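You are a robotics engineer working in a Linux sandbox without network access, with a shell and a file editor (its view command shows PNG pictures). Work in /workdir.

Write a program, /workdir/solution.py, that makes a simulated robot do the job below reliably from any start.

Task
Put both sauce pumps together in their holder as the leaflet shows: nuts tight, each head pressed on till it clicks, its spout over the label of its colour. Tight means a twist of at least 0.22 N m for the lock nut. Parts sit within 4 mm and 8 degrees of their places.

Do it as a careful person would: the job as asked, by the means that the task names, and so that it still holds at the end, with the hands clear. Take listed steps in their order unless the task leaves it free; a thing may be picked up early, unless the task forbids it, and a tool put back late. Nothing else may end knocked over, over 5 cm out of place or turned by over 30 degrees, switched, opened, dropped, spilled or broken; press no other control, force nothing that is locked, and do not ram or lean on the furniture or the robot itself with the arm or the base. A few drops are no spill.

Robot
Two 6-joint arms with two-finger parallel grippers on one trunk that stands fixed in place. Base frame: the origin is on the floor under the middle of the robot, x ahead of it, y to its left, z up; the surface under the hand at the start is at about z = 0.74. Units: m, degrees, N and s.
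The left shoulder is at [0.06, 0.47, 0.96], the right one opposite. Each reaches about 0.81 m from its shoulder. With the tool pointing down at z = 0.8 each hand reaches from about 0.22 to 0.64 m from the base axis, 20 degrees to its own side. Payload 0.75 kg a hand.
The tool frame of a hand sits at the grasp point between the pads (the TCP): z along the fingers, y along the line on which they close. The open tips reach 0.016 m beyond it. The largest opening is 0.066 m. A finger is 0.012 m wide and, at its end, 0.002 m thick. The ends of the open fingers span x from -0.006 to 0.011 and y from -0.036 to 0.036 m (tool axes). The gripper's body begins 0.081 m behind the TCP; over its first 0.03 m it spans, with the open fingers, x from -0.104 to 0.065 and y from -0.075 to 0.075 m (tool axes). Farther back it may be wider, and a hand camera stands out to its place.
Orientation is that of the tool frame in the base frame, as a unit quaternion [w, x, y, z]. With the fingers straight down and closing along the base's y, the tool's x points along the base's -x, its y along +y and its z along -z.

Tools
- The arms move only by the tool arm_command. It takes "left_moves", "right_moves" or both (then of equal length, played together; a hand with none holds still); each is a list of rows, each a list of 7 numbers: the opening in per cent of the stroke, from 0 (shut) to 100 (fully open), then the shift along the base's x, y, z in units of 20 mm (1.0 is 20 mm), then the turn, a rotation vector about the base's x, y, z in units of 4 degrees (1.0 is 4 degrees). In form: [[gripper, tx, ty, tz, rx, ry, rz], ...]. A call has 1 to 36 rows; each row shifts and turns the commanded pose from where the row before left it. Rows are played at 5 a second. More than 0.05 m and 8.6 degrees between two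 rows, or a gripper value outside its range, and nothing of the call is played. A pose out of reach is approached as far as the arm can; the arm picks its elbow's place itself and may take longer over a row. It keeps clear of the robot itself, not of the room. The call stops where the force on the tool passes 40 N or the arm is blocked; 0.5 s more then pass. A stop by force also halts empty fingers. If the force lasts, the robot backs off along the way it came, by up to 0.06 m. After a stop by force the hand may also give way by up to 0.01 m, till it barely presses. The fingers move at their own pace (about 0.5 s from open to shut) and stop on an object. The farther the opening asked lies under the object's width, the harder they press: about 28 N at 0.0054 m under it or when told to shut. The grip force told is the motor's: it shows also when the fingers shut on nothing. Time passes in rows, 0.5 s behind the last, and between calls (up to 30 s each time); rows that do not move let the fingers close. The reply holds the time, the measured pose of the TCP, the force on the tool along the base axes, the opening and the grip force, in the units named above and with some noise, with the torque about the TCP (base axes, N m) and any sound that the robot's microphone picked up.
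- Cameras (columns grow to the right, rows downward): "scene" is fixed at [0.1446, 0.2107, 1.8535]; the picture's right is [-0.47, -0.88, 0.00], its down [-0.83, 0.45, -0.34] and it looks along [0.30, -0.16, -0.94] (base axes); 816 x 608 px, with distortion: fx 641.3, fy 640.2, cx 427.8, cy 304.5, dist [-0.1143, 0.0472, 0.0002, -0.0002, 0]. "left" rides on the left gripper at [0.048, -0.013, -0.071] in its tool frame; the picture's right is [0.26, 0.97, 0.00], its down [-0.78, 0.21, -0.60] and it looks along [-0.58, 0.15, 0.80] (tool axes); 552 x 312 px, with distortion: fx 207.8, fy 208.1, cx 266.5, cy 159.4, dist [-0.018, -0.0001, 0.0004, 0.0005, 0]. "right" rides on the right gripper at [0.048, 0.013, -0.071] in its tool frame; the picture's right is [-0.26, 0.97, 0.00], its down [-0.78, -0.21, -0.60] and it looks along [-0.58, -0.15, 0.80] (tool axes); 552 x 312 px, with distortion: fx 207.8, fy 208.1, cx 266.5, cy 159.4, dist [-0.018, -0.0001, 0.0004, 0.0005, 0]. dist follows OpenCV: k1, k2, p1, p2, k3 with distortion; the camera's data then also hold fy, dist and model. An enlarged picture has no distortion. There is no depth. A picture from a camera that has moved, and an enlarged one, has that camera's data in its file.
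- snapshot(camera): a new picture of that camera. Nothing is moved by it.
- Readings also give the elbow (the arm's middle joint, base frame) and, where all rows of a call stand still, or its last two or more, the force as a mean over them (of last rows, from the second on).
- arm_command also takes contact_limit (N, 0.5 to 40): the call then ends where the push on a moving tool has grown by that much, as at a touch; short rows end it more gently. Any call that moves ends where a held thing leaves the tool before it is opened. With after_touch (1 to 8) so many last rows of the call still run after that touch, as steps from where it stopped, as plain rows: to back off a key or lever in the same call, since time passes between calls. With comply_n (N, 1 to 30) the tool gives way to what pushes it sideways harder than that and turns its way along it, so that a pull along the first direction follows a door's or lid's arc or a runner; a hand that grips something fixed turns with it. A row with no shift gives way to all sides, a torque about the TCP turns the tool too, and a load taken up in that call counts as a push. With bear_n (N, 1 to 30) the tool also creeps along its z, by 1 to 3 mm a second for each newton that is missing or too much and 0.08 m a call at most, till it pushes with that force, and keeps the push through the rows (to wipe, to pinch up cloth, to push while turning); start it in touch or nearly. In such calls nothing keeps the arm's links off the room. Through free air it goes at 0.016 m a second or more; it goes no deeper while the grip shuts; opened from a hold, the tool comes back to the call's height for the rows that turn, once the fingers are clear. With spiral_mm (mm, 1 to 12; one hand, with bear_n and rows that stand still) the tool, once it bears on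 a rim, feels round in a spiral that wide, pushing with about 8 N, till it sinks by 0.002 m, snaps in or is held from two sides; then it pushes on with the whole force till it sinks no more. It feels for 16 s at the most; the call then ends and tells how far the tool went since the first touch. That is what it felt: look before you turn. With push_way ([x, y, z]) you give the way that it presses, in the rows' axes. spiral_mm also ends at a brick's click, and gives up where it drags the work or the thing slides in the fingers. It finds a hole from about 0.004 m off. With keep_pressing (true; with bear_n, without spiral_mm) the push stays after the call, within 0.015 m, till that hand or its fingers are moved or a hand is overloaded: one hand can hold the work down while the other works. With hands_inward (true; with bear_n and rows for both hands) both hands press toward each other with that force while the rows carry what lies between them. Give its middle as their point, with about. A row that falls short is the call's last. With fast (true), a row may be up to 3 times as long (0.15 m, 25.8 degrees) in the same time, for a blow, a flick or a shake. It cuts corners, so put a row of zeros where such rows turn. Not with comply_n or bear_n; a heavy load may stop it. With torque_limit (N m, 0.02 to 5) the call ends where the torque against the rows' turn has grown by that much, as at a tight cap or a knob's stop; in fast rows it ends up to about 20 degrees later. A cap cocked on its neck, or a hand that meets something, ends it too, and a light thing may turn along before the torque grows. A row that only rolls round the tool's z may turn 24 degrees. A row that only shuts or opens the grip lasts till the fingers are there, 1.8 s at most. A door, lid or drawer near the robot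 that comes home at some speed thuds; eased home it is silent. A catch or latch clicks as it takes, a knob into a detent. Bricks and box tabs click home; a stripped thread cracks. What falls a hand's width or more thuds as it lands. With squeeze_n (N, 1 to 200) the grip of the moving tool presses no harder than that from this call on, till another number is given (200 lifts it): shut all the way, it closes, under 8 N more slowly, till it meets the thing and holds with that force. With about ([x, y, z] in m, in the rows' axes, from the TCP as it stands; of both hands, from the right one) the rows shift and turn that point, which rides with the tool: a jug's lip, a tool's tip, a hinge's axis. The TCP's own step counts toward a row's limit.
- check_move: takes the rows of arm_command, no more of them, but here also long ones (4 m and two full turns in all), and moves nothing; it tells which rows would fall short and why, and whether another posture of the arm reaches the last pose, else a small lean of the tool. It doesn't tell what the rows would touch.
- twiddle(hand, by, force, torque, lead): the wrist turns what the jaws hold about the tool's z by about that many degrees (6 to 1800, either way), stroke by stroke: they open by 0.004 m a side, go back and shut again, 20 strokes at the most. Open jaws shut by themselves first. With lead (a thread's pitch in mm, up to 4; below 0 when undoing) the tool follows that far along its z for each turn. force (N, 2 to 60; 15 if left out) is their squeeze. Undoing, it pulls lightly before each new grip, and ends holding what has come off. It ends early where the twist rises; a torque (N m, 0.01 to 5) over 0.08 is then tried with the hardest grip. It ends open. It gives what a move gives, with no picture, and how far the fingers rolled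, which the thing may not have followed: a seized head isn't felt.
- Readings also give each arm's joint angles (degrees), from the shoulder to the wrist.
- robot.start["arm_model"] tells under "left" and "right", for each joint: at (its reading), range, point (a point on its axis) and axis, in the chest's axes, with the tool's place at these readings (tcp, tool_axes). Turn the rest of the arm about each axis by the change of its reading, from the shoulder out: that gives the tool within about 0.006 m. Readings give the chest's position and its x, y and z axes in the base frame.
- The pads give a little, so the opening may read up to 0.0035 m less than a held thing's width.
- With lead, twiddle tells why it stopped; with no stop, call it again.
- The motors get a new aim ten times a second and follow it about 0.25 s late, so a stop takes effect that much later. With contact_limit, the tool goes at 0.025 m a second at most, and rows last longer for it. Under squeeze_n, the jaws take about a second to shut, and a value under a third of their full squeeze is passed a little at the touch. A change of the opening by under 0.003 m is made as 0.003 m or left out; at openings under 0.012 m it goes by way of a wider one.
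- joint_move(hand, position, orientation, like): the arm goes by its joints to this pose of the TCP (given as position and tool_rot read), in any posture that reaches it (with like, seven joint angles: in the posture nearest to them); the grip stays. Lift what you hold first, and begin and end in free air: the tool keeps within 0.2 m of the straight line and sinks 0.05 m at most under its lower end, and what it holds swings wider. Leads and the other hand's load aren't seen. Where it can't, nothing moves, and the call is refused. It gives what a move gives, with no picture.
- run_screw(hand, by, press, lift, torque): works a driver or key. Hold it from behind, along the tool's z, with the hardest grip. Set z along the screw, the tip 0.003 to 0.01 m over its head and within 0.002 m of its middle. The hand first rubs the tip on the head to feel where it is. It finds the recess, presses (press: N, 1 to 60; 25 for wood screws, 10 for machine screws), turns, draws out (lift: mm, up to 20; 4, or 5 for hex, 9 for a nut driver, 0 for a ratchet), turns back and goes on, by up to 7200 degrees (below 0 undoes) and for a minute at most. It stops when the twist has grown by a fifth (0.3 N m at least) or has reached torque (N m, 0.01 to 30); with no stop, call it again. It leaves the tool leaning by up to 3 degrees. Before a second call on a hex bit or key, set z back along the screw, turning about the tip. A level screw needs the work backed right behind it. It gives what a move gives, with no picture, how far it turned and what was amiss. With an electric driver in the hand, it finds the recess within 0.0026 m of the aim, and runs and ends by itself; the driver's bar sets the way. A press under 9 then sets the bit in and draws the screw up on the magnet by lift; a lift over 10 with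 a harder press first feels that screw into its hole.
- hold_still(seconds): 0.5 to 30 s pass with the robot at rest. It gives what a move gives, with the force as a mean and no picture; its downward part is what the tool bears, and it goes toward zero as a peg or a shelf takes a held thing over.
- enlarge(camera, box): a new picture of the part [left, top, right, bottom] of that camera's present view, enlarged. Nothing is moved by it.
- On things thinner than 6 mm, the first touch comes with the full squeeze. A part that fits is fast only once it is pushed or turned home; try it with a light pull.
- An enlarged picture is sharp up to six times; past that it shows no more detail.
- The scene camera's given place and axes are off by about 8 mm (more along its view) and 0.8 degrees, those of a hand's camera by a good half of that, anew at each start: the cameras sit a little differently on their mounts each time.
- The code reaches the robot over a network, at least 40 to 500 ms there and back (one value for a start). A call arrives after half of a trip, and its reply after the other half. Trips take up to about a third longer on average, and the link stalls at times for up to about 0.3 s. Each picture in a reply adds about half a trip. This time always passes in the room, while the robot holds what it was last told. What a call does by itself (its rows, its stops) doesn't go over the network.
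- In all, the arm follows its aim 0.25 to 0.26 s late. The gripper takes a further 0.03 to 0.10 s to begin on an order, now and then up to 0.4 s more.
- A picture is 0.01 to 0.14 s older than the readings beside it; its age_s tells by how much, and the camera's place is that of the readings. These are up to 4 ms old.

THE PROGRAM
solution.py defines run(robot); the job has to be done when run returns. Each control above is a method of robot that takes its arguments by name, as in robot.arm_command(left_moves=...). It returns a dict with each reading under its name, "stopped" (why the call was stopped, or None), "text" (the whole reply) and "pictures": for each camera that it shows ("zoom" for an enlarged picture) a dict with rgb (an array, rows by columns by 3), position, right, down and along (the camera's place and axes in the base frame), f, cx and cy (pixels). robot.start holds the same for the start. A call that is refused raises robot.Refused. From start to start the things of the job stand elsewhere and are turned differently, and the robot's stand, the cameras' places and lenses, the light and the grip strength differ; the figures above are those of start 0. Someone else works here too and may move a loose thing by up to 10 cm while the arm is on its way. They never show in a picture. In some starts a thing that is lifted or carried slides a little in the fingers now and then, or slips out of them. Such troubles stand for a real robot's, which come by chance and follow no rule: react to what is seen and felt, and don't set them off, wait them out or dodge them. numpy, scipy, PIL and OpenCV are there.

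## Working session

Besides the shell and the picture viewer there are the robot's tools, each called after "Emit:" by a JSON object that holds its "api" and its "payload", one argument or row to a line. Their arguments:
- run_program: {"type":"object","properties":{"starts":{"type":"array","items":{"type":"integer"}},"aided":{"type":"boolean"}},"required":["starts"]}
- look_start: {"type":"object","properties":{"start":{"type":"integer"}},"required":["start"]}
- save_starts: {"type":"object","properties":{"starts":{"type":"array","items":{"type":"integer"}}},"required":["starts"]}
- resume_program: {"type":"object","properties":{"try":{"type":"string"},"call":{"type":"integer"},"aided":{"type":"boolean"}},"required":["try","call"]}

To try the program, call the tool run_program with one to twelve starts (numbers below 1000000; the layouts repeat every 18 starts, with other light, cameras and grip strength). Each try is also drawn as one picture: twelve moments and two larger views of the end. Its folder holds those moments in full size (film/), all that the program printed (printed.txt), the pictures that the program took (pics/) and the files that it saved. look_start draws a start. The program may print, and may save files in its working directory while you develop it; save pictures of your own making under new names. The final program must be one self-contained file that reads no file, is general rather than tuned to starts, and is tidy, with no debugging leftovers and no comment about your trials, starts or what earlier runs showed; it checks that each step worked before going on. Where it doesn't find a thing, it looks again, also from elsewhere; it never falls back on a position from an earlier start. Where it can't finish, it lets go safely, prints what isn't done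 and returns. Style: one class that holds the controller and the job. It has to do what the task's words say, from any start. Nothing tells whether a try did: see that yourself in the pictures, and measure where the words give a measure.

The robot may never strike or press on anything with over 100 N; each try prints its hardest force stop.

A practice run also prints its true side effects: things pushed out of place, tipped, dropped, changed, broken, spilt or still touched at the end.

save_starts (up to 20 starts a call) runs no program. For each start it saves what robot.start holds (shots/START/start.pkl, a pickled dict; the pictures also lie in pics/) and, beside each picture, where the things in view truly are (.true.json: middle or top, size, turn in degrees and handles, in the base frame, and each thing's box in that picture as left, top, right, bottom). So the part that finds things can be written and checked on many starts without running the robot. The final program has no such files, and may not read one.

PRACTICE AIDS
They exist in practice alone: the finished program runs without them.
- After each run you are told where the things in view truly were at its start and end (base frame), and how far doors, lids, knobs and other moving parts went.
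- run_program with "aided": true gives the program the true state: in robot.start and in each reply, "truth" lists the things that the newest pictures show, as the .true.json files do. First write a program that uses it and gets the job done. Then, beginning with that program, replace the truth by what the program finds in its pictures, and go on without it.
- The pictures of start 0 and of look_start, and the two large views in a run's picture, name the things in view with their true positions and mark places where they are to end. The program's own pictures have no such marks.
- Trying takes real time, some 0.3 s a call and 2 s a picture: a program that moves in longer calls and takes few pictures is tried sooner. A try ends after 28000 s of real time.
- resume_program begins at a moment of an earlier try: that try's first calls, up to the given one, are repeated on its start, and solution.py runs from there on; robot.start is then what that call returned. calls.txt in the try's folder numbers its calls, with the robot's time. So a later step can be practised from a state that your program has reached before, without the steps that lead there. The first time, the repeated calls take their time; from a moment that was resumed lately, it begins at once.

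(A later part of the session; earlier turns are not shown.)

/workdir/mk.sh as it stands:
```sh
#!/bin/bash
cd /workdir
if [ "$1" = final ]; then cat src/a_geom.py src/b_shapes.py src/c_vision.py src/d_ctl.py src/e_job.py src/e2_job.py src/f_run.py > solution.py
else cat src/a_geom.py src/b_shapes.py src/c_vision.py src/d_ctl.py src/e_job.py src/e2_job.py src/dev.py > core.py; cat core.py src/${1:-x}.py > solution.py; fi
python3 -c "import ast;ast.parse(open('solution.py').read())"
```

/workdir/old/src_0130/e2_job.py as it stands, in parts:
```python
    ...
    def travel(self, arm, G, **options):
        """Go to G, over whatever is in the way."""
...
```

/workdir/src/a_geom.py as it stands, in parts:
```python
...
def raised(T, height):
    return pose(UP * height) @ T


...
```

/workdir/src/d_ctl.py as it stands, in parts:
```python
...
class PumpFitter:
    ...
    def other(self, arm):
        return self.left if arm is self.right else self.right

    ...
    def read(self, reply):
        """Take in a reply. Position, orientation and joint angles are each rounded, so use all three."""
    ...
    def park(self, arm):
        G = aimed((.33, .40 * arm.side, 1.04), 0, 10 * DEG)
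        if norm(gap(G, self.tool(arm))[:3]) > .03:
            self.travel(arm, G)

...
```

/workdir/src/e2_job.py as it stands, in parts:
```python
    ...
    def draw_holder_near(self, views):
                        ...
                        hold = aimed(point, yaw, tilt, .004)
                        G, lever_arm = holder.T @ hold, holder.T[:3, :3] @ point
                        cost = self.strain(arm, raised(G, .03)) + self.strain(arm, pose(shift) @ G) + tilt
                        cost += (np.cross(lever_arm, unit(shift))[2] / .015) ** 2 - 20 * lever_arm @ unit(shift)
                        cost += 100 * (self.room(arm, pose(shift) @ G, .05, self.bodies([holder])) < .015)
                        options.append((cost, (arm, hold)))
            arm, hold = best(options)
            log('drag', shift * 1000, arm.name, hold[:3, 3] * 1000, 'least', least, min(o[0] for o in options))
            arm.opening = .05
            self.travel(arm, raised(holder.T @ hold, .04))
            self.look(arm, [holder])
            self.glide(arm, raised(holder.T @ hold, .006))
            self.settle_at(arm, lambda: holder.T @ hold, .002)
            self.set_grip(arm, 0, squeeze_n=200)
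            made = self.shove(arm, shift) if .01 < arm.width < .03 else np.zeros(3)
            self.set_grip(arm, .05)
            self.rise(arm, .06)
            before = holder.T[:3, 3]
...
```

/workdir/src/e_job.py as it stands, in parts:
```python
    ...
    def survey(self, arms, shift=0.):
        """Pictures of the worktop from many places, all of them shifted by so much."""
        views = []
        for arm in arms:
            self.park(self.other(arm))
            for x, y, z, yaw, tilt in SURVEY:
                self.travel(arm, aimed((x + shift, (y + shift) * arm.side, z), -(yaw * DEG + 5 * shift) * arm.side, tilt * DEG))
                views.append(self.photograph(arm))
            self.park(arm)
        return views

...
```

```bash
cd /workdir && python3 - <<'E'
p='src/e_job.py'; s=open(p).read()
for p in ('src/e_job.py','src/e2_job.py'):
    s=open(p).read()
    s=s.replace("""            arm.opening = .05
            self.travel(arm, raised(holder.T @ hold, .04))""","""            self.park(self.other(arm))
            arm.opening = .05
            self.travel(arm, raised(holder.T @ hold, .04))""")
    open(p,'w').write(s)
E
./mk.sh; free -m
```

```text
               total        used        free      shared  buff/cache   available
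Mem:            3984         327        3595          13         283        3657
Swap:              0           0           0
```

Emit:
{"api": "run_program", "payload": {
  "starts": [180,181,183,185,188,193,194,197],
  "aided": true
}}

```text
start 180: the program ran to its end; ended at 2089 s after 874 calls; force stops 3, the hardest at 45 N; side effects: none; picture: runs/027_start180/film.png
truly, at the start (base frame, m): sauce pump holder middle [0.422, 0.013, 0.787], turned 85.0 degrees; square sauce jar middle [0.562, 0.403, 0.8], turned 143.0 degrees; jar cover middle [0.388, 0.397, 0.76], turned -92.0 degrees; pump barrel middle [0.535, -0.191, 0.808], turned -90.0 degrees; pump plunger middle [0.535, -0.326, 0.795], turned -90.0 degrees; return spring middle [0.46, -0.191, 0.775], turned -90.0 degrees; valve ball middle [0.39, -0.191, 0.753], turned -90.0 degrees; portion collar middle [0.315, -0.191, 0.752], turned -90.0 degrees; square sauce jar middle [0.533, 0.256, 0.8], turned -92.0 degrees; jar cover middle [0.368, 0.261, 0.76], turned 179.0 degrees; pump barrel middle [0.535, -0.256, 0.808], turned -90.0 degrees; pump plunger middle [0.572, -0.416, 0.795], turned -75.0 degrees; return spring middle [0.46, -0.256, 0.775], turned -90.0 degrees; valve ball middle [0.39, -0.256, 0.753], turned -90.0 degrees; portion collar middle [0.315, -0.256, 0.752], turned -90.0 degrees; lock nut middle [0.45, -0.313, 0.757], turned -90.0 degrees
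truly, at the end (base frame, m): sauce pump holder middle [0.422, 0.013, 0.787], turned 85.0 degrees; square sauce jar middle [0.389, -0.046, 0.807], turned 85.0 degrees; jar cover middle [0.399, 0.073, 0.868], turned -95.0 degrees; pump plunger middle [0.389, -0.046, 0.906], turned -48.0 degrees; return spring middle [0.389, -0.047, 0.826], turned -71.0 degrees; valve ball middle [0.389, -0.046, 0.779], turned -14.0 degrees; portion collar middle [0.399, 0.073, 0.906], turned -38.0 degrees; square sauce jar middle [0.4, 0.074, 0.807], turned -95.0 degrees; jar cover middle [0.389, -0.046, 0.868], turned 173.0 degrees; pump barrel middle [0.399, 0.073, 0.831], turned -78.0 degrees; pump plunger middle [0.399, 0.073, 0.906], turned -43.0 degrees; return spring middle [0.398, 0.072, 0.826], turned -69.0 degrees; valve ball middle [0.399, 0.073, 0.779], turned -69.0 degrees; portion collar middle [0.389, -0.046, 0.906], turned -37.0 degrees; lock nut middle [0.389, -0.046, 0.886], turned -97.0 degrees; red pump head middle [0.338, -0.321, 0.758], turned -90.0 degrees
Stopped because the yellow head did not click. Not done: head of the red pump, head of the yellow pump.

start 181: the program ran to its end; ended at 1160 s after 527 calls; force stops 0; side effects: none; picture: runs/027_start181/film.png
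truly, at the start (base frame, m): sauce pump holder middle [0.525, 0.066, 0.787], turned 73.0 degrees; square sauce jar middle [0.548, 0.48, 0.8], turned -87.0 degrees; jar cover middle [0.44, 0.45, 0.76], turned 6.0 degrees; pump barrel middle [0.585, -0.141, 0.808], turned -90.0 degrees; pump plunger middle [0.602, -0.401, 0.79], turned -100.0 degrees; return spring middle [0.51, -0.141, 0.775], turned -90.0 degrees; valve ball middle [0.44, -0.141, 0.753], turned -90.0 degrees; portion collar middle [0.365, -0.141, 0.752], turned -90.0 degrees; square sauce jar middle [0.556, 0.344, 0.8], turned -87.0 degrees; jar cover middle [0.406, 0.336, 0.76], turned -87.0 degrees; pump barrel middle [0.585, -0.206, 0.808], turned -90.0 degrees; pump plunger middle [0.566, -0.301, 0.795], turned 142.0 degrees; return spring middle [0.51, -0.206, 0.775], turned -90.0 degrees; valve ball middle [0.44, -0.206, 0.753], turned -90.0 degrees; portion collar middle [0.365, -0.206, 0.752], turned -90.0 degrees; lock nut middle [0.5, -0.263, 0.757], turned -90.0 degrees
truly, at the end (base frame, m): sauce pump holder middle [0.41, 0.053, 0.787], turned 69.0 degrees; square sauce jar middle [0.363, 0.004, 0.807], turned -111.0 degrees; jar cover middle [0.363, 0.003, 0.868], turned -21.0 degrees; pump barrel middle [0.363, 0.003, 0.831], turned -56.0 degrees; pump plunger middle [0.363, 0.003, 0.846], turned -55.0 degrees; return spring middle [0.195, -0.118, 0.058], turned -61.0 degrees; valve ball middle [0.363, 0.003, 0.779], turned -69.0 degrees; portion collar middle [0.365, -0.141, 0.752], turned -90.0 degrees; square sauce jar middle [0.407, 0.116, 0.807], turned -111.0 degrees; jar cover middle [0.407, 0.115, 0.868], turned -111.0 degrees; pump barrel middle [0.407, 0.115,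 0.831], turned -78.0 degrees; pump plunger middle [0.407, 0.114, 0.906], turned 161.0 degrees; valve ball middle [0.407, 0.115, 0.779], turned 17.0 degrees; portion collar middle [0.365, -0.206, 0.752], turned -90.0 degrees; lock nut middle [0.5, -0.263, 0.757], turned -90.0 degrees; red pump head middle [0.388, -0.271, 0.758], turned -90.0 degrees
Stopped because the plunger is out of reach. Not done: plunger of the red pump, nut of the red pump, nut of the yellow pump, collar of the red pump, collar of the yellow pump, head of the red pump, head of the yellow pump.

start 183: the program ran to its end; ended at 684 s after 282 calls; force stops 0; side effects: none; picture: runs/027_start183/film.png
truly, at the start (base frame, m): sauce pump holder middle [0.444, 0.054, 0.787], turned 24.0 degrees; square sauce jar middle [0.578, 0.434, 0.8], turned -176.0 degrees; jar cover middle [0.36, 0.476, 0.76], turned 109.0 degrees; pump barrel middle [0.585, -0.141, 0.808], turned -90.0 degrees; pump plunger middle [0.596, -0.426, 0.79], turned -125.0 degrees; return spring middle [0.51, -0.141, 0.775], turned -90.0 degrees; valve ball middle [0.44, -0.141, 0.753], turned -90.0 degrees; portion collar middle [0.365, -0.141, 0.752], turned -90.0 degrees; square sauce jar middle [0.547, 0.324, 0.8], turned -88.0 degrees; jar cover middle [0.377, 0.324, 0.76], turned 94.0 degrees; pump barrel middle [0.585, -0.206, 0.808], turned -90.0 degrees; pump plunger middle [0.585, -0.341, 0.795], turned -90.0 degrees; return spring middle [0.51, -0.206, 0.775], turned -90.0 degrees; valve ball middle [0.44, -0.206, 0.753], turned -90.0 degrees; portion collar middle [0.365, -0.206, 0.752], turned -90.0 degrees; lock nut middle [0.5, -0.263, 0.757], turned -90.0 degrees
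truly, at the end (base frame, m): sauce pump holder middle [0.413, 0.052, 0.787], turned 25.0 degrees; square sauce jar middle [0.457, 0.101, 0.807], turned 115.0 degrees; jar cover middle [0.348, 0.052, 0.868], turned 25.0 degrees; pump barrel middle [0.585, -0.141, 0.808], turned -90.0 degrees; pump plunger middle [0.596, -0.426, 0.79], turned -125.0 degrees; return spring middle [0.51, -0.141, 0.775], turned -90.0 degrees; valve ball middle [0.44, -0.141, 0.753], turned -90.0 degrees; portion collar middle [0.365, -0.141, 0.752], turned -90.0 degrees; square sauce jar middle [0.348, 0.052, 0.807], turned -154.0 degrees; jar cover middle [0.458, 0.102, 0.868], turned 115.0 degrees; pump barrel middle [0.586, -0.27, 0.772], turned 145.0 degrees; pump plunger middle [0.585, -0.341, 0.795], turned -90.0 degrees; return spring middle [0.51, -0.206, 0.775], turned -90.0 degrees; valve ball middle [0.44, -0.206, 0.753], turned -90.0 degrees; portion collar middle [0.365, -0.206, 0.752], turned -90.0 degrees; lock nut middle [0.498, -0.26, 0.757], turned -89.0 degrees
Stopped because the barrel caught on the cover. Not done: barrel of the red pump, barrel of the yellow pump, ball of the red pump, ball of the yellow pump, spring of the red pump, spring of the yellow pump, plunger of the red pump, plunger of the yellow pump, nut of the red pump, nut of the yellow pump, collar of the red pump, collar of the yellow pump, head of the red pump, head of the yellow pump.

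start 185: the program ran to its end; ended at 625 s after 244 calls; force stops 0; side effects: none; picture: runs/027_start185/film.png
truly, at the start (base frame, m): sauce pump holder middle [0.452, 0.016, 0.787], turned -90.0 degrees; square sauce jar middle [0.467, 0.401, 0.8], turned -90.0 degrees; jar cover middle [0.34, 0.431, 0.76], turned -29.0 degrees; pump barrel middle [0.535, -0.189, 0.808], turned -89.0 degrees; pump plunger middle [0.521, -0.36, 0.795], turned -27.0 degrees; return spring middle [0.46, -0.19, 0.775], turned -89.0 degrees; valve ball middle [0.39, -0.192, 0.753], turned -89.0 degrees; portion collar middle [0.315, -0.193, 0.752], turned -89.0 degrees; square sauce jar middle [0.511, 0.289, 0.8], turned -90.0 degrees; jar cover middle [0.361, 0.29, 0.76], turned -90.0 degrees; pump barrel middle [0.537, -0.254, 0.808], turned -89.0 degrees; pump plunger middle [0.498, -0.486, 0.79], turned 132.0 degrees; return spring middle [0.462, -0.255, 0.775], turned -89.0 degrees; valve ball middle [0.392, -0.257, 0.753], turned -89.0 degrees; portion collar middle [0.317, -0.258, 0.752], turned -89.0 degrees; lock nut middle [0.453, -0.312, 0.757], turned -89.0 degrees
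truly, at the end (base frame, m): sauce pump holder middle [0.452, 0.016, 0.787], turned -90.0 degrees; square sauce jar middle [0.477, 0.075, 0.807], turned -91.0 degrees; jar cover middle [0.478, 0.075, 0.868], turned -1.0 degrees; pump barrel middle [0.535, -0.189, 0.808], turned -89.0 degrees; pump plunger middle [0.521, -0.36, 0.795], turned -27.0 degrees; return spring middle [0.46, -0.19, 0.775], turned -89.0 degrees; valve ball middle [0.39, -0.192, 0.753], turned -89.0 degrees; portion collar middle [0.315, -0.193, 0.752], turned -89.0 degrees; square sauce jar middle [0.477, -0.043, 0.807], turned 180.0 degrees; jar cover middle [0.478, -0.044, 0.868], turned -90.0 degrees; pump barrel middle [0.496, -0.291, 0.783], turned -56.0 degrees; pump plunger middle [0.498, -0.486, 0.79], turned 132.0 degrees; return spring middle [0.462, -0.255, 0.775], turned -89.0 degrees; valve ball middle [0.392, -0.257, 0.753], turned -89.0 degrees; portion collar middle [0.317, -0.258, 0.752], turned -89.0 degrees; lock nut middle [0.453, -0.312, 0.757], turned -89.0 degrees
Stopped because the barrel caught on the cover. Not done: barrel of the red pump, barrel of the yellow pump, ball of the red pump, ball of the yellow pump, spring of the red pump, spring of the yellow pump, plunger of the red pump, plunger of the yellow pump, nut of the red pump, nut of the yellow pump, collar of the red pump, collar of the yellow pump, head of the red pump, head of the yellow pump.

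start 188: the program ran to its end; ended at 688 s after 327 calls; force stops 6, the hardest at 55 N; side effects: none; picture: runs/027_start188/film.png
truly, at the start (base frame, m): sauce pump holder middle [0.453, 0.017, 0.787], turned 107.0 degrees; square sauce jar middle [0.54, 0.415, 0.8], turned -157.0 degrees; jar cover middle [0.403, 0.424, 0.76], turned -95.0 degrees; pump barrel middle [0.535, -0.191, 0.808], turned -90.0 degrees; pump plunger middle [0.476, -0.482, 0.79], turned -144.0 degrees; return spring middle [0.46, -0.191, 0.775], turned -90.0 degrees; valve ball middle [0.39, -0.191, 0.753], turned -90.0 degrees; portion collar middle [0.315, -0.191, 0.752], turned -90.0 degrees; square sauce jar middle [0.54, 0.276, 0.8], turned -95.0 degrees; jar cover middle [0.391, 0.289, 0.76], turned -95.0 degrees; pump barrel middle [0.535, -0.256, 0.808], turned -90.0 degrees; pump plunger middle [0.557, -0.409, 0.795], turned 45.0 degrees; return spring middle [0.46, -0.256, 0.775], turned -90.0 degrees; valve ball middle [0.39, -0.256, 0.753], turned -90.0 degrees; portion collar middle [0.315, -0.256, 0.752], turned -90.0 degrees; lock nut middle [0.45, -0.313, 0.757], turned -90.0 degrees
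truly, at the end (base frame, m): sauce pump holder middle [0.453, 0.017, 0.787], turned 107.0 degrees; square sauce jar middle [0.41, 0.065, 0.807], turned 107.0 degrees; jar cover middle [0.41, 0.064, 0.868], turned -162.0 degrees; pump barrel middle [0.443, -0.047, 0.831], turned -71.0 degrees; pump plunger middle [0.476, -0.482, 0.79], turned -144.0 degrees; return spring middle [0.46, -0.191, 0.775], turned -90.0 degrees; valve ball middle [0.443, -0.047, 0.779], turned -52.0 degrees; portion collar middle [0.315, -0.191, 0.752], turned -90.0 degrees; square sauce jar middle [0.444, -0.047, 0.807], turned -163.0 degrees; jar cover middle [0.443, -0.047, 0.868], turned -163.0 degrees; pump barrel middle [0.409, 0.064, 0.831], turned -73.0 degrees; pump plunger middle [0.557, -0.409, 0.795], turned 45.0 degrees; return spring middle [0.41, 0.064, 0.826], turned -79.0 degrees; portion collar middle [0.315, -0.256, 0.752], turned -90.0 degrees; lock nut middle [0.45, -0.313, 0.757], turned -90.0 degrees; red pump head middle [0.338, -0.321, 0.758], turned -90.0 degrees
Stopped because the right arm was stopped on its way. Not done: spring of the red pump, plunger of the red pump, plunger of the yellow pump, nut of the red pump, nut of the yellow pump, collar of the red pump, collar of the yellow pump, head of the red pump, head of the yellow pump.

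start 193: the program ran to its end; ended at 1897 s after 792 calls; force stops 3, the hardest at 43 N; side effects: none; picture: runs/027_start193/film.png
truly, at the start (base frame, m): sauce pump holder middle [0.472, -0.049, 0.787], turned 84.0 degrees; square sauce jar middle [0.549, 0.363, 0.8], turned -87.0 degrees; jar cover middle [0.399, 0.356, 0.76], turned -87.0 degrees; pump barrel middle [0.535, -0.241, 0.808], turned -90.0 degrees; pump plunger middle [0.568, -0.427, 0.795], turned 22.0 degrees; return spring middle [0.46, -0.241, 0.775], turned -90.0 degrees; valve ball middle [0.39, -0.241, 0.753], turned -90.0 degrees; portion collar middle [0.315, -0.241, 0.752], turned -90.0 degrees; square sauce jar middle [0.545, 0.245, 0.8], turned -10.0 degrees; jar cover middle [0.374, 0.222, 0.76], turned 18.0 degrees; pump barrel middle [0.535, -0.306, 0.808], turned -90.0 degrees; pump plunger middle [0.496, -0.523, 0.79], turned -19.0 degrees; return spring middle [0.46, -0.306, 0.775], turned -90.0 degrees; valve ball middle [0.39, -0.306, 0.753], turned -90.0 degrees; portion collar middle [0.315, -0.306, 0.752], turned -90.0 degrees; lock nut middle [0.45, -0.363, 0.757], turned -90.0 degrees
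truly, at the end (base frame, m): sauce pump holder middle [0.458, -0.037, 0.787], turned 82.0 degrees; square sauce jar middle [0.439, 0.025, 0.807], turned -98.0 degrees; jar cover middle [0.424, -0.092, 0.868], turned 170.0 degrees; pump plunger middle [0.438, 0.024, 0.906], turned 113.0 degrees; return spring middle [0.424, -0.092, 0.826], turned -71.0 degrees; valve ball middle [0.423, -0.092, 0.779], turned -46.0 degrees; portion collar middle [0.439, 0.024, 0.906], turned -33.0 degrees; square sauce jar middle [0.424, -0.092, 0.807], turned -99.0 degrees; jar cover middle [0.438, 0.024, 0.868], turned -8.0 degrees; pump barrel middle [0.439, 0.024, 0.831], turned -81.0 degrees; pump plunger middle [0.424, -0.092, 0.906], turned 38.0 degrees; return spring middle [0.437, 0.024, 0.826], turned -52.0 degrees; valve ball middle [0.439, 0.024, 0.779], turned 37.0 degrees; portion collar middle [0.424, -0.092, 0.906], turned -29.0 degrees; lock nut middle [0.424, -0.092, 0.886], turned -39.0 degrees; red pump head middle [0.338, -0.371, 0.758], turned -90.0 degrees
Stopped because the yellow head did not click. Not done: head of the red pump, head of the yellow pump.

start 194: the program ran to its end; ended at 1939 s after 796 calls; force stops 4, the hardest at 46 N; side effects: none; picture: runs/027_start194/film.png
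truly, at the start (base frame, m): sauce pump holder middle [0.438, 0.016, 0.787], turned 92.0 degrees; square sauce jar middle [0.58, 0.394, 0.8], turned 163.0 degrees; jar cover middle [0.372, 0.436, 0.76], turned -5.0 degrees; pump barrel middle [0.535, -0.191, 0.808], turned -90.0 degrees; pump plunger middle [0.507, -0.462, 0.79], turned -3.0 degrees; return spring middle [0.46, -0.191, 0.775], turned -90.0 degrees; valve ball middle [0.39, -0.191, 0.753], turned -90.0 degrees; portion collar middle [0.315, -0.191, 0.752], turned -90.0 degrees; square sauce jar middle [0.535, 0.266, 0.8], turned -95.0 degrees; jar cover middle [0.386, 0.279, 0.76], turned -95.0 degrees; pump barrel middle [0.535, -0.256, 0.808], turned -90.0 degrees; pump plunger middle [0.565, -0.483, 0.79], turned 123.0 degrees; return spring middle [0.46, -0.256, 0.775], turned -90.0 degrees; valve ball middle [0.39, -0.256, 0.753], turned -90.0 degrees; portion collar middle [0.315, -0.256, 0.752], turned -90.0 degrees; lock nut middle [0.45, -0.313, 0.757], turned -90.0 degrees
truly, at the end (base frame, m): sauce pump holder middle [0.438, 0.016, 0.787], turned 92.0 degrees; square sauce jar middle [0.412, -0.047, 0.807], turned 92.0 degrees; jar cover middle [0.408, 0.073, 0.868], turned 2.0 degrees; pump barrel middle [0.411, -0.048, 0.831], turned -71.0 degrees; pump plunger middle [0.408, 0.072, 0.906], turned 85.0 degrees; valve ball middle [0.411, -0.048, 0.779], turned -36.0 degrees; portion collar middle [0.408, 0.072, 0.906], turned -39.0 degrees; square sauce jar middle [0.408, 0.074, 0.807], turned -178.0 degrees; jar cover middle [0.412, -0.048, 0.868], turned -88.0 degrees; pump barrel middle [0.408, 0.072, 0.831], turned -63.0 degrees; pump plunger middle [0.412, -0.048, 0.906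], turned 178.0 degrees; return spring middle [0.407, 0.072, 0.826], turned -58.0 degrees; valve ball middle [0.408, 0.072, 0.779], turned -41.0 degrees; portion collar middle [0.412, -0.048, 0.906], turned -120.0 degrees; lock nut middle [0.412, -0.048, 0.886], turned -103.0 degrees; red pump head middle [0.338, -0.321, 0.758], turned -90.0 degrees
Stopped because the yellow head did not click. Not done: head of the red pump, head of the yellow pump.

start 197: the program ran to its end; ended at 1204 s after 543 calls; force stops 0; side effects: none; picture: runs/027_start197/film.png
truly, at the start (base frame, m): sauce pump holder middle [0.48, 0.096, 0.787], turned 6.0 degrees; square sauce jar middle [0.59, 0.49, 0.8], turned 171.0 degrees; jar cover middle [0.392, 0.477, 0.76], turned 107.0 degrees; pump barrel middle [0.574, -0.143, 0.808], turned -91.0 degrees; pump plunger middle [0.571, -0.278, 0.795], turned -91.0 degrees; return spring middle [0.499, -0.141, 0.775], turned -91.0 degrees; valve ball middle [0.429, -0.139, 0.753], turned -91.0 degrees; portion collar middle [0.354, -0.138, 0.752], turned -91.0 degrees; square sauce jar middle [0.533, 0.327, 0.8], turned -26.0 degrees; jar cover middle [0.402, 0.335, 0.76], turned -91.0 degrees; pump barrel middle [0.573, -0.208, 0.808], turned -91.0 degrees; pump plunger middle [0.576, -0.371, 0.795], turned 110.0 degrees; return spring middle [0.498, -0.206, 0.775], turned -91.0 degrees; valve ball middle [0.428, -0.204, 0.753], turned -91.0 degrees; portion collar middle [0.353, -0.203, 0.752], turned -91.0 degrees; lock nut middle [0.486, -0.263, 0.757], turned -91.0 degrees
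truly, at the end (base frame, m): sauce pump holder middle [0.421, 0.024, 0.787], turned 6.0 degrees; square sauce jar middle [0.358, 0.043, 0.807], turned 96.0 degrees; jar cover middle [0.36, 0.043, 0.868], turned 96.0 degrees; pump barrel middle [0.36, 0.043, 0.831], turned -72.0 degrees; pump plunger middle [0.475, 0.054, 0.846], turned -36.0 degrees; valve ball middle [0.36, 0.043, 0.779], turned -78.0 degrees; portion collar middle [0.354, -0.138, 0.752], turned -91.0 degrees; square sauce jar middle [0.477, 0.056, 0.807], turned -84.0 degrees; jar cover middle [0.476, 0.055, 0.868], turned -84.0 degrees; pump barrel middle [0.475, 0.054, 0.831], turned -84.0 degrees; pump plunger middle [0.619, -0.414, 0.753], turned 23.0 degrees; return spring middle [0.47, 0.239, 0.77], turned 105.0 degrees; valve ball middle [0.475, 0.054, 0.779], turned -143.0 degrees; portion collar middle [0.353, -0.203, 0.752], turned -91.0 degrees; lock nut middle [0.486, -0.263, 0.757], turned -91.0 degrees; red pump head middle [0.374, -0.268, 0.758], turned -91.0 degrees
Stopped because the plunger caught on the barrel. Not done: plunger of the red pump, plunger of the yellow pump, nut of the red pump, nut of the yellow pump, collar of the red pump, collar of the yellow pump, head of the red pump, head of the yellow pump.
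```

```bash
cd /workdir; for s in 180 181 183 185 188 193 194 197; do echo "=== $s"; grep -E "TROUBLE|STOP|mark|Traceback|drag" runs/027_start$s/log.txt | grep -v torque | cut -c1-150 | awk '/mark/{printf "%s@%s/%s ", $3,$5,$7; next}{print}' ; echo; done; grep "mark end" runs/027*/log.txt
```

```text
=== 180
found@40/66 TROUBLE the jar is not where it was
jar_red@87/178 jar_yellow@111/231 TROUBLE the cover caught on the jar
cover_red@144/302 cover_yellow@169/355 TROUBLE the barrel caught on the cover
barrel_yellow@204/431 barrel_red@228/479 ball_yellow@302/629 ball_red@373/770 spring_yellow@398/827 TROUBLE the spring caught on the barrel
spring_red@440/918 plunger_yellow@467/976 plunger_red@496/1038 nut_yellow@603/1385 nut_red@702/1703 collar_yellow@730/1769 collar_red@758/1834 TROUBLE the yellow head caught on the plunger
STOP 813 stopped in row 5 (right hand): the force on the tool passed its limit at 45 N (the readings are from after the stop); the commanded pose is n
TROUBLE the yellow head did not click
STOP 839 stopped in row 4 (right hand): the force on the tool passed its limit at 44 N (the readings are from after the stop); the commanded pose is n
TROUBLE the yellow head did not click
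STOP 865 stopped in row 3 (right hand): the force on the tool passed its limit at 42 N (the readings are from after the stop); the commanded pose is n
TROUBLE the yellow head did not click
end@874/2089 
=== 181
drag [-120.   -8.    0.] right [-41.69  54.    91.63] least 0.012 0.8462448715246905
STOP 52 stopped in row 5 (right hand): the arm was blocked; the commanded pose is now the measured one [] 0.066 0.0156
STOP 61 stopped in row 4 (right hand): the arm was blocked; the commanded pose is now the measured one [] 0.066 0.0158
STOP 63 stopped in row 6 (right hand): the arm was blocked; the commanded pose is now the measured one [] 0.066 0.0156
STOP 64 stopped in row 7 (right hand): the arm was blocked; the commanded pose is now the measured one [] 0.066 0.0156
STOP 65 stopped in row 8 (right hand): the arm was blocked; the commanded pose is now the measured one [] 0.066 0.0158
STOP 66 stopped in row 7 (right hand): the arm was blocked; the commanded pose is now the measured one [] 0.066 0.0158
STOP 67 stopped in row 7 (right hand): the arm was blocked; the commanded pose is now the measured one [] 0.066 0.0158
STOP 68 stopped in row 7 (right hand): the arm was blocked; the commanded pose is now the measured one [] 0.066 0.0158
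dragged [-116.36   -8.3     0.  ] [-114.7   -10.69    0.05] [-114.57  -10.39    0.11    0.      0.     -3.93]
found@75/158 TROUBLE the jar is not where it was
jar_red@121/259 jar_yellow@144/306 cover_red@167/358 cover_yellow@192/414 TROUBLE the barrel caught on the cover
TROUBLE the barrel caught on the cover
barrel_yellow@241/529 barrel_red@267/586 ball_yellow@286/634 ball_red@307/686 TROUBLE the spring caught on the barrel
TROUBLE the spring caught on the barrel
spring_yellow@353/784 TROUBLE the spring caught on the barrel
TROUBLE the spring caught on the barrel
spring_red@408/911 plunger_yellow@433/969 TROUBLE the plunger did not come to rest in its place
TROUBLE the plunger is out of reach
TROUBLE the plunger is out of reach
TROUBLE the plunger is out of reach
TROUBLE the plunger is out of reach
TROUBLE the plunger is out of reach
end@527/1160 
=== 183
drag [-32.   0.   0.] left [ 0.    1.69 91.63] least 0.012 0.6247995901326573
dragged [-31.36  -0.43   0.  ] [-30.68  -1.15   0.06] [-30.32  -1.22   0.04  -0.     0.     0.93]
drag [0. 0. 0.] left [-114.5   -23.31   91.63] least 0.012 0.44311387914571554
dragged [ 0.01  0.02 -0.  ] [0.1  0.51 0.03] [-30.01  -0.83   0.09  -0.     0.01   0.91]
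found@75/175 jar_yellow@97/221 jar_red@121/280 cover_yellow@144/331 TROUBLE the cover is not where it was
cover_red@187/428 TROUBLE the barrel caught on the cover
TROUBLE the barrel caught on the cover
TROUBLE the barrel caught on the cover
TROUBLE the barrel caught on the cover
TROUBLE the barrel caught on the cover
TROUBLE the barrel caught on the cover
end@282/683 
=== 185
found@40/80 TROUBLE the jar caught on the holder
jar_yellow@77/187 jar_red@99/240 cover_yellow@125/308 cover_red@146/356 TROUBLE the barrel caught on the cover
TROUBLE the barrel caught on the cover
TROUBLE the barrel caught on the cover
TROUBLE the barrel caught on the cover
TROUBLE the barrel caught on the cover
TROUBLE the barrel caught on the cover
end@244/625 
=== 188
found@40/62 jar_red@62/122 jar_yellow@85/171 cover_red@112/232 cover_yellow@136/282 barrel_yellow@163/340 barrel_red@188/391 ball_yellow@208/440 ball_red@280/580 spring_yellow@305/636 STOP 306 stopped in row 13 (right hand): the force on the tool passed its limit at 44 N (the readings are from after the stop); the commanded pose is 
TROUBLE the right arm was stopped on its way
STOP 309 stopped in row 11 (right hand): the force on the tool passed its limit at 48 N (the readings are from after the stop); the commanded pose is 
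TROUBLE the right arm was stopped on its way
STOP 312 stopped in row 11 (right hand): the force on the tool passed its limit at 44 N (the readings are from after the stop); the commanded pose is 
TROUBLE the right arm was stopped on its way
STOP 315 stopped in row 11 (right hand): the force on the tool passed its limit at 55 N (the readings are from after the stop); the commanded pose is 
TROUBLE the right arm was stopped on its way
STOP 318 stopped in row 10 (right hand): the force on the tool passed its limit at 45 N (the readings are from after the stop); the commanded pose is 
TROUBLE the right arm was stopped on its way
STOP 321 stopped in row 11 (right hand): the force on the tool passed its limit at 44 N (the readings are from after the stop); the commanded pose is 
TROUBLE the right arm was stopped on its way
end@327/688 
=== 193
drag [-16.  16.   0.] right [38.31 54.   91.63] least 0.012 -0.39826000797249916
dragged [-12.84  14.38   0.  ] [-14.9   12.65  -0.01] [-14.72  12.99   0.06   0.     0.    -1.56]
found@58/118 jar_red@82/168 jar_yellow@107/223 TROUBLE the cover caught on the jar
cover_red@142/300 cover_yellow@164/340 barrel_yellow@188/390 barrel_red@213/439 ball_yellow@230/479 ball_red@249/524 TROUBLE the spring caught on the barrel
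spring_yellow@285/603 spring_red@315/663 plunger_yellow@341/723 plunger_red@363/768 TROUBLE the nut caught on the plunger
STOP 450 stopped in row 25 (left hand): the held thing left the tool; the commanded pose is now the measured one [] 0.0461 0.0659
STOP 456 stopped in row 24 (left hand): the held thing left the tool; the commanded pose is now the measured one [] 0.0475 0.0659
STOP 464 stopped in row 29 (left hand): the held thing left the tool; the commanded pose is now the measured one [] 0.0 0.0659
STOP 471 stopped in row 29 (left hand): the held thing left the tool; the commanded pose is now the measured one [] 0.0 0.0659
STOP 485 stopped in row 14 (left hand): the held thing left the tool; the commanded pose is now the measured one [] 0.0 0.0659
STOP 492 stopped in row 28 (left hand): the held thing left the tool; the commanded pose is now the measured one [] 0.0 0.0659
STOP 499 stopped in row 29 (left hand): the held thing left the tool; the commanded pose is now the measured one [] 0.0 0.0659
STOP 507 stopped in row 32 (left hand): the held thing left the tool; the commanded pose is now the measured one [] 0.0 0.0659
STOP 514 stopped in row 29 (left hand): the held thing left the tool; the commanded pose is now the measured one [] 0.0 0.0659
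STOP 521 stopped in row 29 (left hand): the held thing left the tool; the commanded pose is now the measured one [] 0.0 0.0659
nut_yellow@538/1266 STOP 626 stopped in row 16 (right hand): the force on the tool passed its limit at 40 N (the readings are from after the stop); the commanded pose is 
nut_red@640/1575 collar_yellow@666/1631 collar_red@691/1685 TROUBLE the yellow head did not click
STOP 757 stopped in row 5 (right hand): the force on the tool passed its limit at 40 N (the readings are from after the stop); the commanded pose is n
TROUBLE the yellow head did not click
STOP 783 stopped in row 5 (right hand): the force on the tool passed its limit at 43 N (the readings are from after the stop); the commanded pose is n
TROUBLE the yellow head did not click
end@792/1896 
=== 194
found@40/66 jar_red@66/139 TROUBLE the jar is not where it was
jar_yellow@112/238 cover_red@135/285 cover_yellow@158/332 barrel_yellow@186/396 barrel_red@212/451 ball_yellow@232/501 ball_red@303/640 spring_yellow@329/697 spring_red@359/758 plunger_yellow@392/834 plunger_red@423/906 nut_yellow@526/1242 STOP 620 stopped in row 16 (right hand): the held thing left the tool; the commanded pose is now the measured one [] 0.066 0.0465
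STOP 627 stopped in row 18 (right hand): the force on the tool passed its limit at 40 N (the readings are from after the stop); the commanded pose is 
nut_red@641/1598 collar_yellow@665/1651 collar_red@695/1716 STOP 737 stopped in row 4 (right hand): the force on the tool passed its limit at 46 N (the readings are from after the stop); the commanded pose is n
TROUBLE the yellow head did not click
STOP 761 stopped in row 3 (right hand): the force on the tool passed its limit at 43 N (the readings are from after the stop); the commanded pose is n
TROUBLE the yellow head did not click
STOP 787 stopped in row 4 (right hand): the force on the tool passed its limit at 43 N (the readings are from after the stop); the commanded pose is n
TROUBLE the yellow head did not click
end@796/1939 
=== 197
drag [-64. -72.   0.] right [-62.83 -54.    90.83] least 0.012 0.6524150249931611
dragged [-61.03 -70.83   0.  ] [-56.59 -71.8    0.08] [-56.61 -72.26   0.14   0.01  -0.    -0.29]
found@63/135 jar_yellow@87/187 TROUBLE the jar is not where it was
jar_red@131/283 cover_yellow@154/331 cover_red@176/379 barrel_yellow@201/434 TROUBLE the barrel caught on the cover
barrel_red@237/514 ball_yellow@255/558 ball_red@275/608 TROUBLE the spring caught on the barrel
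TROUBLE the spring caught on the barrel
TROUBLE the spring or the barrel under it could not be seen
TROUBLE the spring or the barrel under it could not be seen
spring_yellow@358/791 TROUBLE the spring caught on the barrel
spring_red@396/878 TROUBLE the plunger did not come to rest in its place
TROUBLE the plunger caught on the barrel
TROUBLE the plunger caught on the barrel
TROUBLE the plunger caught on the barrel
TROUBLE the plunger caught on the barrel
TROUBLE the plunger caught on the barrel
end@543/1204 
runs/027_start180/log.txt:== mark end call 874 t 2089 02:57:32 cpu 65 rss 269
runs/027_start181/log.txt:== mark end call 527 t 1160 02:17:42 cpu 57 rss 267
runs/027_start183/log.txt:== mark end call 282 t 683 02:07:09 cpu 35 rss 267
runs/027_start185/log.txt:== mark end call 244 t 625 02:06:46 cpu 31 rss 266
runs/027_start188/log.txt:== mark end call 327 t 688 02:06:39 cpu 38 rss 267
runs/027_start193/log.txt:== mark end call 792 t 1896 02:58:14 cpu 65 rss 266
runs/027_start194/log.txt:== mark end call 796 t 1939 02:54:45 cpu 62 rss 267
runs/027_start197/log.txt:== mark end call 543 t 1204 02:17:54 cpu 60 rss 266
```

```bash
cd /workdir && awk '/mark cover_red/{f=1} f' runs/027_start185/log.txt | cut -c1-150 | head -70
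```

```text
== mark cover_red call 146 t 356 01:59:28 cpu 25 rss 266
  hold cost 1.8 tilt 45
   look 149 r barrel 0.85 n91 s1.7 [0.4 2.2 0.1 0.  0.  0. ] T[-0 -1 -0 y-89 t0 z0.745]
      colour 0.93
   look 151 r barrel 0.90 n96 s1.7 [ 0.2  0.3  0.  -0.   0.   0. ] T[-0 -2 -0 y-89 t0 z0.745]
      colour 0.83
  shut 0.039 33.0 [ 0.87 -0.35  0.5  -0.06  0.11 -0.18]
   look 156 r barrel 0.80 n78 s1.0 [-0.6 -0.8 -0.  -0.7  1.1  0. ] T[0 -1 -0 y-88 t0 z0.780]
   look 159 r barrel 0.85 n77 s0.2 [-0.  -0.   0.1  0.1 -0.   0. ] T[2 1 -2 y-89 t1 z0.896]
   look 159 r cover none  T[0 -1 -1 y-1 t0 z0.853]
   look 160 l cover 0.81 n135 s1.0 [ 0.2 -0.3 -0.  -0.1 -0.  -0.1] T[0 -1 -1 y-0 t0 z0.853]
   look 160 l barrel 0.91 n64 s2.6 [ 2.4  1.4 -1.5  0.4 -0.6  0. ] T[0 -0 -1 y-89 t1 z0.896]
  off [-0.54  0.92  1.7   0.13  0.   -0.17] change [-0.9  -1.42 -0.02 -0.28  0.24 -0.03]
      moved cover (0.87, 3.5)
   look 166 l cover 0.89 n108 s0.6 [-0.8 -0.4 -0.  -0.  -0.   0.6] T[1 -1 -1 y-0 t0 z0.853]
   look 166 l barrel 0.89 n52 s1.6 [ 0.4  0.6 -0.9  0.9 -0.5 -0. ] T[0 0 -0 y-88 t1 z0.868]
  enter 9 [  0.01  -0.8  -16.27   0.12  -0.43  89.53] [2.0, 3.2, -1.7]
  enter 25 [ -0.14  -3.63 -23.39  -0.19   0.06  89.8 ] [-2.2, -2.9, -2.4]
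  enter 111 [   0.22   -3.24 -100.      0.05   -0.74   90.11] [0.0, 0.4, -0.8]
TROUBLE the barrel caught on the cover
      moved barrel (0.84, 2.4)
   look 171 r barrel 0.89 n76 s1.5 [ 2.4  3.8  0.4  1.2 -0.9  0. ] T[2 2 -1 y-86 t4 z0.907]
   look 171 r cover none  T[4 1 -1 y-0 t0 z0.853]
   look 172 l cover 0.87 n143 s1.8 [ 2.1  0.8 -0.  -0.1  0.   0.1] T[2 0 -1 y-0 t0 z0.853]
   look 172 l barrel 0.91 n57 s3.1 [ 2.5  2.5 -1.   0.7 -0.7  0. ] T[1 -0 -0 y-86 t4 z0.907]
  off [-1.25  1.28  1.39  0.24  0.2  -0.13] change [-1.62 -4.41 -0.28 -1.64  1.32  0.2 ]
   look 177 r barrel 0.89 n76 s0.2 [-0.  -0.1 -0.   0.  -0.  -0. ] T[2 0 0 y-86 t1 z0.890]
   look 177 r cover none  T[1 1 -1 y-0 t0 z0.853]
   look 178 l cover 0.81 n115 s1.2 [-0.2  0.  -0.1 -0.1 -0.   0. ] T[1 1 -1 y-0 t0 z0.853]
   look 178 l barrel 0.90 n60 s1.1 [ 0.4  0.3  0.5  0.2 -0.1 -0. ] T[1 0 -0 y-86 t1 z0.891]
  off [ 0.54 -0.02  1.62  0.16 -0.08  0.03] change [-0.5   0.05 -0.12 -0.07  0.05  0.04]
      moved cover (0.88, 4.8)
   look 181 l cover 0.89 n109 s0.7 [-0.9 -0.4  0.1  0.   0.   0.3] T[2 -1 -1 y-1 t0 z0.853]
   look 181 l barrel 0.89 n49 s0.5 [ 0.1  0.2 -0.2  0.2 -0.2  0. ] T[1 -1 0 y-86 t1 z0.873]
  enter 9 [ -0.06  -1.1  -10.6   -0.29   0.06  89.68] [-1.0, -0.5, -2.6]
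  enter 25 [ -0.44  -2.64 -27.1   -0.19   0.27  90.03] [-1.1, -0.4, -2.1]
  enter 111 [  0.27  -0.05 -92.1    0.33  -1.83  89.88] [3.1, 3.7, 0.5]
TROUBLE the barrel caught on the cover
   look 187 r barrel 0.87 n77 s1.3 [ 0.5  0.8  0.1  0.4 -0.2 -0. ] T[4 2 -1 y-84 t3 z0.899]
   look 187 r cover none  T[4 2 -1 y-1 t0 z0.853]
   look 188 l cover 0.87 n144 s1.8 [ 1.4  1.6  0.  -0.   0.1 -0.1] T[2 0 -1 y-1 t0 z0.853]
      moved barrel (0.88, 3.2)
   look 188 l barrel 0.91 n50 s1.9 [ 0.1  1.2 -0.4  1.2 -0.2  0. ] T[4 2 -1 y-84 t3 z0.899]
  off [ 0.07 -0.61 -4.44 -0.26  0.34 -0.08] change [ 1.05 -0.05  0.08 -1.51  0.46 -0.21]
   look 194 l cover 0.92 n112 s2.0 [ 0.2 -1.1  0.1 -0.   0.  -0.2] T[3 2 -1 y-0 t0 z0.853]
   look 194 l barrel 0.94 n37 s1.7 [ 0.1 -1.3  0.5 -1.  -1.  -0. ] T[4 -0 0 y-85 t1 z0.875]
  enter 9 [-0.47 -0.23 -8.71 -1.46 -0.4  90.01] [-0.3, -0.7, -2.5]
  enter 25 [ -1.33  -2.78 -25.8   -0.11   0.22  90.13] [0.0, -1.9, -3.2]
  enter 111 [ -3.19  -2.14 -97.24  -0.04  -1.02  90.12] [-0.3, 0.8, -1.1]
TROUBLE the barrel caught on the cover
   look 200 r barrel 0.87 n77 s1.9 [ 0.4  1.4 -0.1  0.7  0.6  0. ] T[6 3 -1 y-85 t3 z0.897]
   look 200 r cover none  T[4 0 -1 y-0 t0 z0.853]
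   look 201 l cover 0.81 n143 s1.2 [ 1.  -0.1 -0.1 -0.1 -0.1 -1. ] T[3 0 -1 y1 t0 z0.853]
      moved barrel (0.91, 4.8)
   look 201 l barrel 0.95 n39 s2.6 [ 1.9  0.5 -0.3  0.6 -1.8 -0. ] T[6 3 -1 y-85 t3 z0.897]
  off [ 0.64 -0.72 -1.06 -0.09  0.11 -0.21] change [-0.39 -1.64 -0.03 -1.2   1.   -1.01]
   look 207 l cover 0.88 n114 s1.8 [-0.9 -0.2  0.  -0.   0.  -0.2] T[5 2 -1 y1 t0 z0.853]
   look 207 l barrel 0.82 n28 s0.9 [-0.7 -0.6  0.  -0.6  0.  -0. ] T[4 1 0 y-85 t0 z0.874]
  enter 9 [ 0.51 -0.44 -9.41 -0.5   0.3  90.56] [4.6, 5.6, 0.3]
  enter 25 [  0.73  -2.8  -26.73  -0.31   0.08  89.84] [5.5, 7.1, 0.5]
  enter 111 [ -2.05  -2.99 -97.52  -0.22  -0.92  90.13] [-3.4, -2.3, -1.9]
TROUBLE the barrel caught on the cover
   look 213 r barrel 0.90 n78 s2.1 [ 0.9  0.8 -0.1  0.2  1.2  0. ] T[3 2 -1 y-86 t2 z0.902]
   look 213 r cover none  T[3 -1 -1 y0 t0 z0.853]
   look 214 l cover 0.85 n140 s1.1 [ 1.  -0.5 -0.  -0.  -0.   0.1] T[2 -0 -1 y0 t0 z0.853]
      moved barrel (0.9, 3.3)
   look 214 l barrel 0.92 n57 s1.8 [ 0.9  1.  -0.4  1.1 -0.6 -0. ] T[3 2 -1 y-86 t2 z0.902]
  off [ 0.24 -0.58 -1.69 -0.25  0.09 -0.09] change [-0.2  -1.8   0.14 -1.13 -0.68  0.16]
   look 218 l cover 0.90 n106 s1.4 [-0.6 -0.2  0.  -0.  -0.  -0.1] T[2 3 -1 y0 t0 z0.853]
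   look 218 l barrel 0.93 n51 s0.7 [-0.2 -0.1 -0.3  0.6  0.4  0. ] T[2 2 -0 y-85 t2 z0.882]
```

```bash
cd /workdir && grep -h -B8 "TROUBLE the \(barrel\|cover\|jar\|nut\|yellow head\) caught" runs/027_start{180,181,193,197,185}/log.txt | grep -E "enter|TROUBLE|off" | cut -c1-170 | head -60
```

```text
  off [-0.62 -0.11 -0.58  0.14 -0.02 -0.02] change [ 0.16  0.17  0.04 -0.16 -0.08 -0.36]
  enter 9 [  0.63  -2.01  -1.83  -0.    -0.84 -90.28] [-2.3, 2.9, -0.9]
TROUBLE the cover caught on the jar
  off [-0.28  0.65  0.18  0.11  0.05  0.  ] change [-0.29 -0.99 -0.02 -0.24  0.12  0.16]
  enter 9 [  1.37  -2.06  -0.66  -0.37   0.13 -69.69] [2.7, 4.3, 2.4]
TROUBLE the barrel caught on the cover
  off [-0.19  0.11 -0.44 -0.02 -0.06 -0.19] change [-0.14 -0.02 -0.12 -0.02 -0.14  0.02]
  enter 9 [  2.16  -3.44   2.28   0.35  -0.75 129.86] [-3.1, -4.4, -1.2]
TROUBLE the yellow head caught on the plunger
  off [ 0.63 -0.3  -1.68 -0.04  0.1  -0.14] change [-0.27 -0.69  0.09 -0.16  0.1   0.49]
  enter 9 [  0.3   -1.6  -15.79   0.11  -0.22 -60.1 ] [0.6, 1.0, -3.0]
  enter 25 [  1.5   -4.04 -22.94  -0.17  -0.   -60.28] [-0.3, -1.1, -1.1]
  enter 111 [  -0.1    -2.78 -101.22    0.58    0.05  -59.8 ] [-1.4, -2.3, -1.7]
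TROUBLE the barrel caught on the cover
  off [ 0.04  0.98 -1.96 -0.04  0.1   0.23] change [ 0.49  0.35  0.27 -1.1   0.82 -0.02]
  enter 9 [  0.06  -0.84  -8.4   -0.74  -0.95 -60.11] [1.8, 5.3, -0.3]
  enter 25 [  1.17  -1.05 -27.39  -0.21  -0.25 -60.15] [2.8, 4.5, -0.2]
  enter 111 [ -0.92  -3.25 -99.48   0.7   -0.19 -59.86] [-1.2, -2.2, -1.3]
TROUBLE the barrel caught on the cover
  off [ 0.65  0.6   0.67  0.03  0.06 -0.07] change [ 0.97 -0.13  0.15  0.15 -0.29  0.24]
  enter 9 [  -0.46   -0.43   -5.77    0.09   -0.45 -179.87] [-2.3, 3.6, -1.2]
  enter 11 [   3.08   -3.94   -1.17    1.49   -2.   -179.97] [2.6, -2.5, 6.0]
TROUBLE the cover caught on the jar
  off [-0.03 -0.13  0.13 -0.16  0.11 -0.23] change [ 0.38 -0.3   0.05  0.15  0.12 -0.03]
  enter 9 [  1.22   0.84   3.     1.63  -0.06 -70.09] [-1.3, -0.6, 1.9]
TROUBLE the nut caught on the plunger
  off [-0.27 -1.28 -0.75 -0.17 -0.15  0.37] change [ 0.14 -0.75  0.28 -0.13  0.15 -0.1 ]
  enter 9 [ 0.47  0.02 -6.39  0.32 -0.2  20.04] [0.4, 2.5, 0.7]
  enter 25 [ -0.28  -0.58 -22.55   0.31   0.04  20.04] [-1.1, -2.0, -1.9]
  enter 111 [  -2.68    0.55 -101.96    0.9    -0.44   20.15] [-0.2, 0.1, -2.1]
TROUBLE the barrel caught on the cover
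  off [ 0.89  0.6   1.38 -0.12  0.16  0.2 ] change [ 0.08  0.72  0.3  -0.03 -0.22 -0.07]
  enter 9 [-0.51 -5.97  2.05 -1.09 -0.81 -0.56] [-0.2, -1.6, 3.2]
TROUBLE the jar caught on the holder
  off [-0.54  0.92  1.7   0.13  0.   -0.17] change [-0.9  -1.42 -0.02 -0.28  0.24 -0.03]
  enter 9 [  0.01  -0.8  -16.27   0.12  -0.43  89.53] [2.0, 3.2, -1.7]
  enter 25 [ -0.14  -3.63 -23.39  -0.19   0.06  89.8 ] [-2.2, -2.9, -2.4]
  enter 111 [   0.22   -3.24 -100.      0.05   -0.74   90.11] [0.0, 0.4, -0.8]
TROUBLE the barrel caught on the cover
  off [ 0.54 -0.02  1.62  0.16 -0.08  0.03] change [-0.5   0.05 -0.12 -0.07  0.05  0.04]
  enter 9 [ -0.06  -1.1  -10.6   -0.29   0.06  89.68] [-1.0, -0.5, -2.6]
  enter 25 [ -0.44  -2.64 -27.1   -0.19   0.27  90.03] [-1.1, -0.4, -2.1]
  enter 111 [  0.27  -0.05 -92.1    0.33  -1.83  89.88] [3.1, 3.7, 0.5]
TROUBLE the barrel caught on the cover
  off [ 0.07 -0.61 -4.44 -0.26  0.34 -0.08] change [ 1.05 -0.05  0.08 -1.51  0.46 -0.21]
  enter 9 [-0.47 -0.23 -8.71 -1.46 -0.4  90.01] [-0.3, -0.7, -2.5]
  enter 25 [ -1.33  -2.78 -25.8   -0.11   0.22  90.13] [0.0, -1.9, -3.2]
  enter 111 [ -3.19  -2.14 -97.24  -0.04  -1.02  90.12] [-0.3, 0.8, -1.1]
TROUBLE the barrel caught on the cover
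  off [ 0.64 -0.72 -1.06 -0.09  0.11 -0.21] change [-0.39 -1.64 -0.03 -1.2   1.   -1.01]
  enter 9 [ 0.51 -0.44 -9.41 -0.5   0.3  90.56] [4.6, 5.6, 0.3]
  enter 25 [  0.73  -2.8  -26.73  -0.31   0.08  89.84] [5.5, 7.1, 0.5]
  enter 111 [ -2.05  -2.99 -97.52  -0.22  -0.92  90.13] [-3.4, -2.3, -1.9]
TROUBLE the barrel caught on the cover
  off [ 0.24 -0.58 -1.69 -0.25  0.09 -0.09] change [-0.2  -1.8   0.14 -1.13 -0.68  0.16]
  enter 9 [-0.06  1.96 -2.    0.98 -0.99 90.29] [-0.1, -0.3, -1.5]
  enter 25 [ -1.24  -2.23 -27.92  -0.13   0.47  90.35] [0.2, -0.2, -2.8]
  enter 111 [  -1.49   -2.77 -100.73    0.04   -0.95   90.23] [3.3, 3.2, -0.3]
TROUBLE the barrel caught on the cover
  off [ 0.39 -0.42  0.43  0.15 -0.21 -0.05] change [-0.48 -0.06 -0.08 -0.04  0.18  0.06]
```

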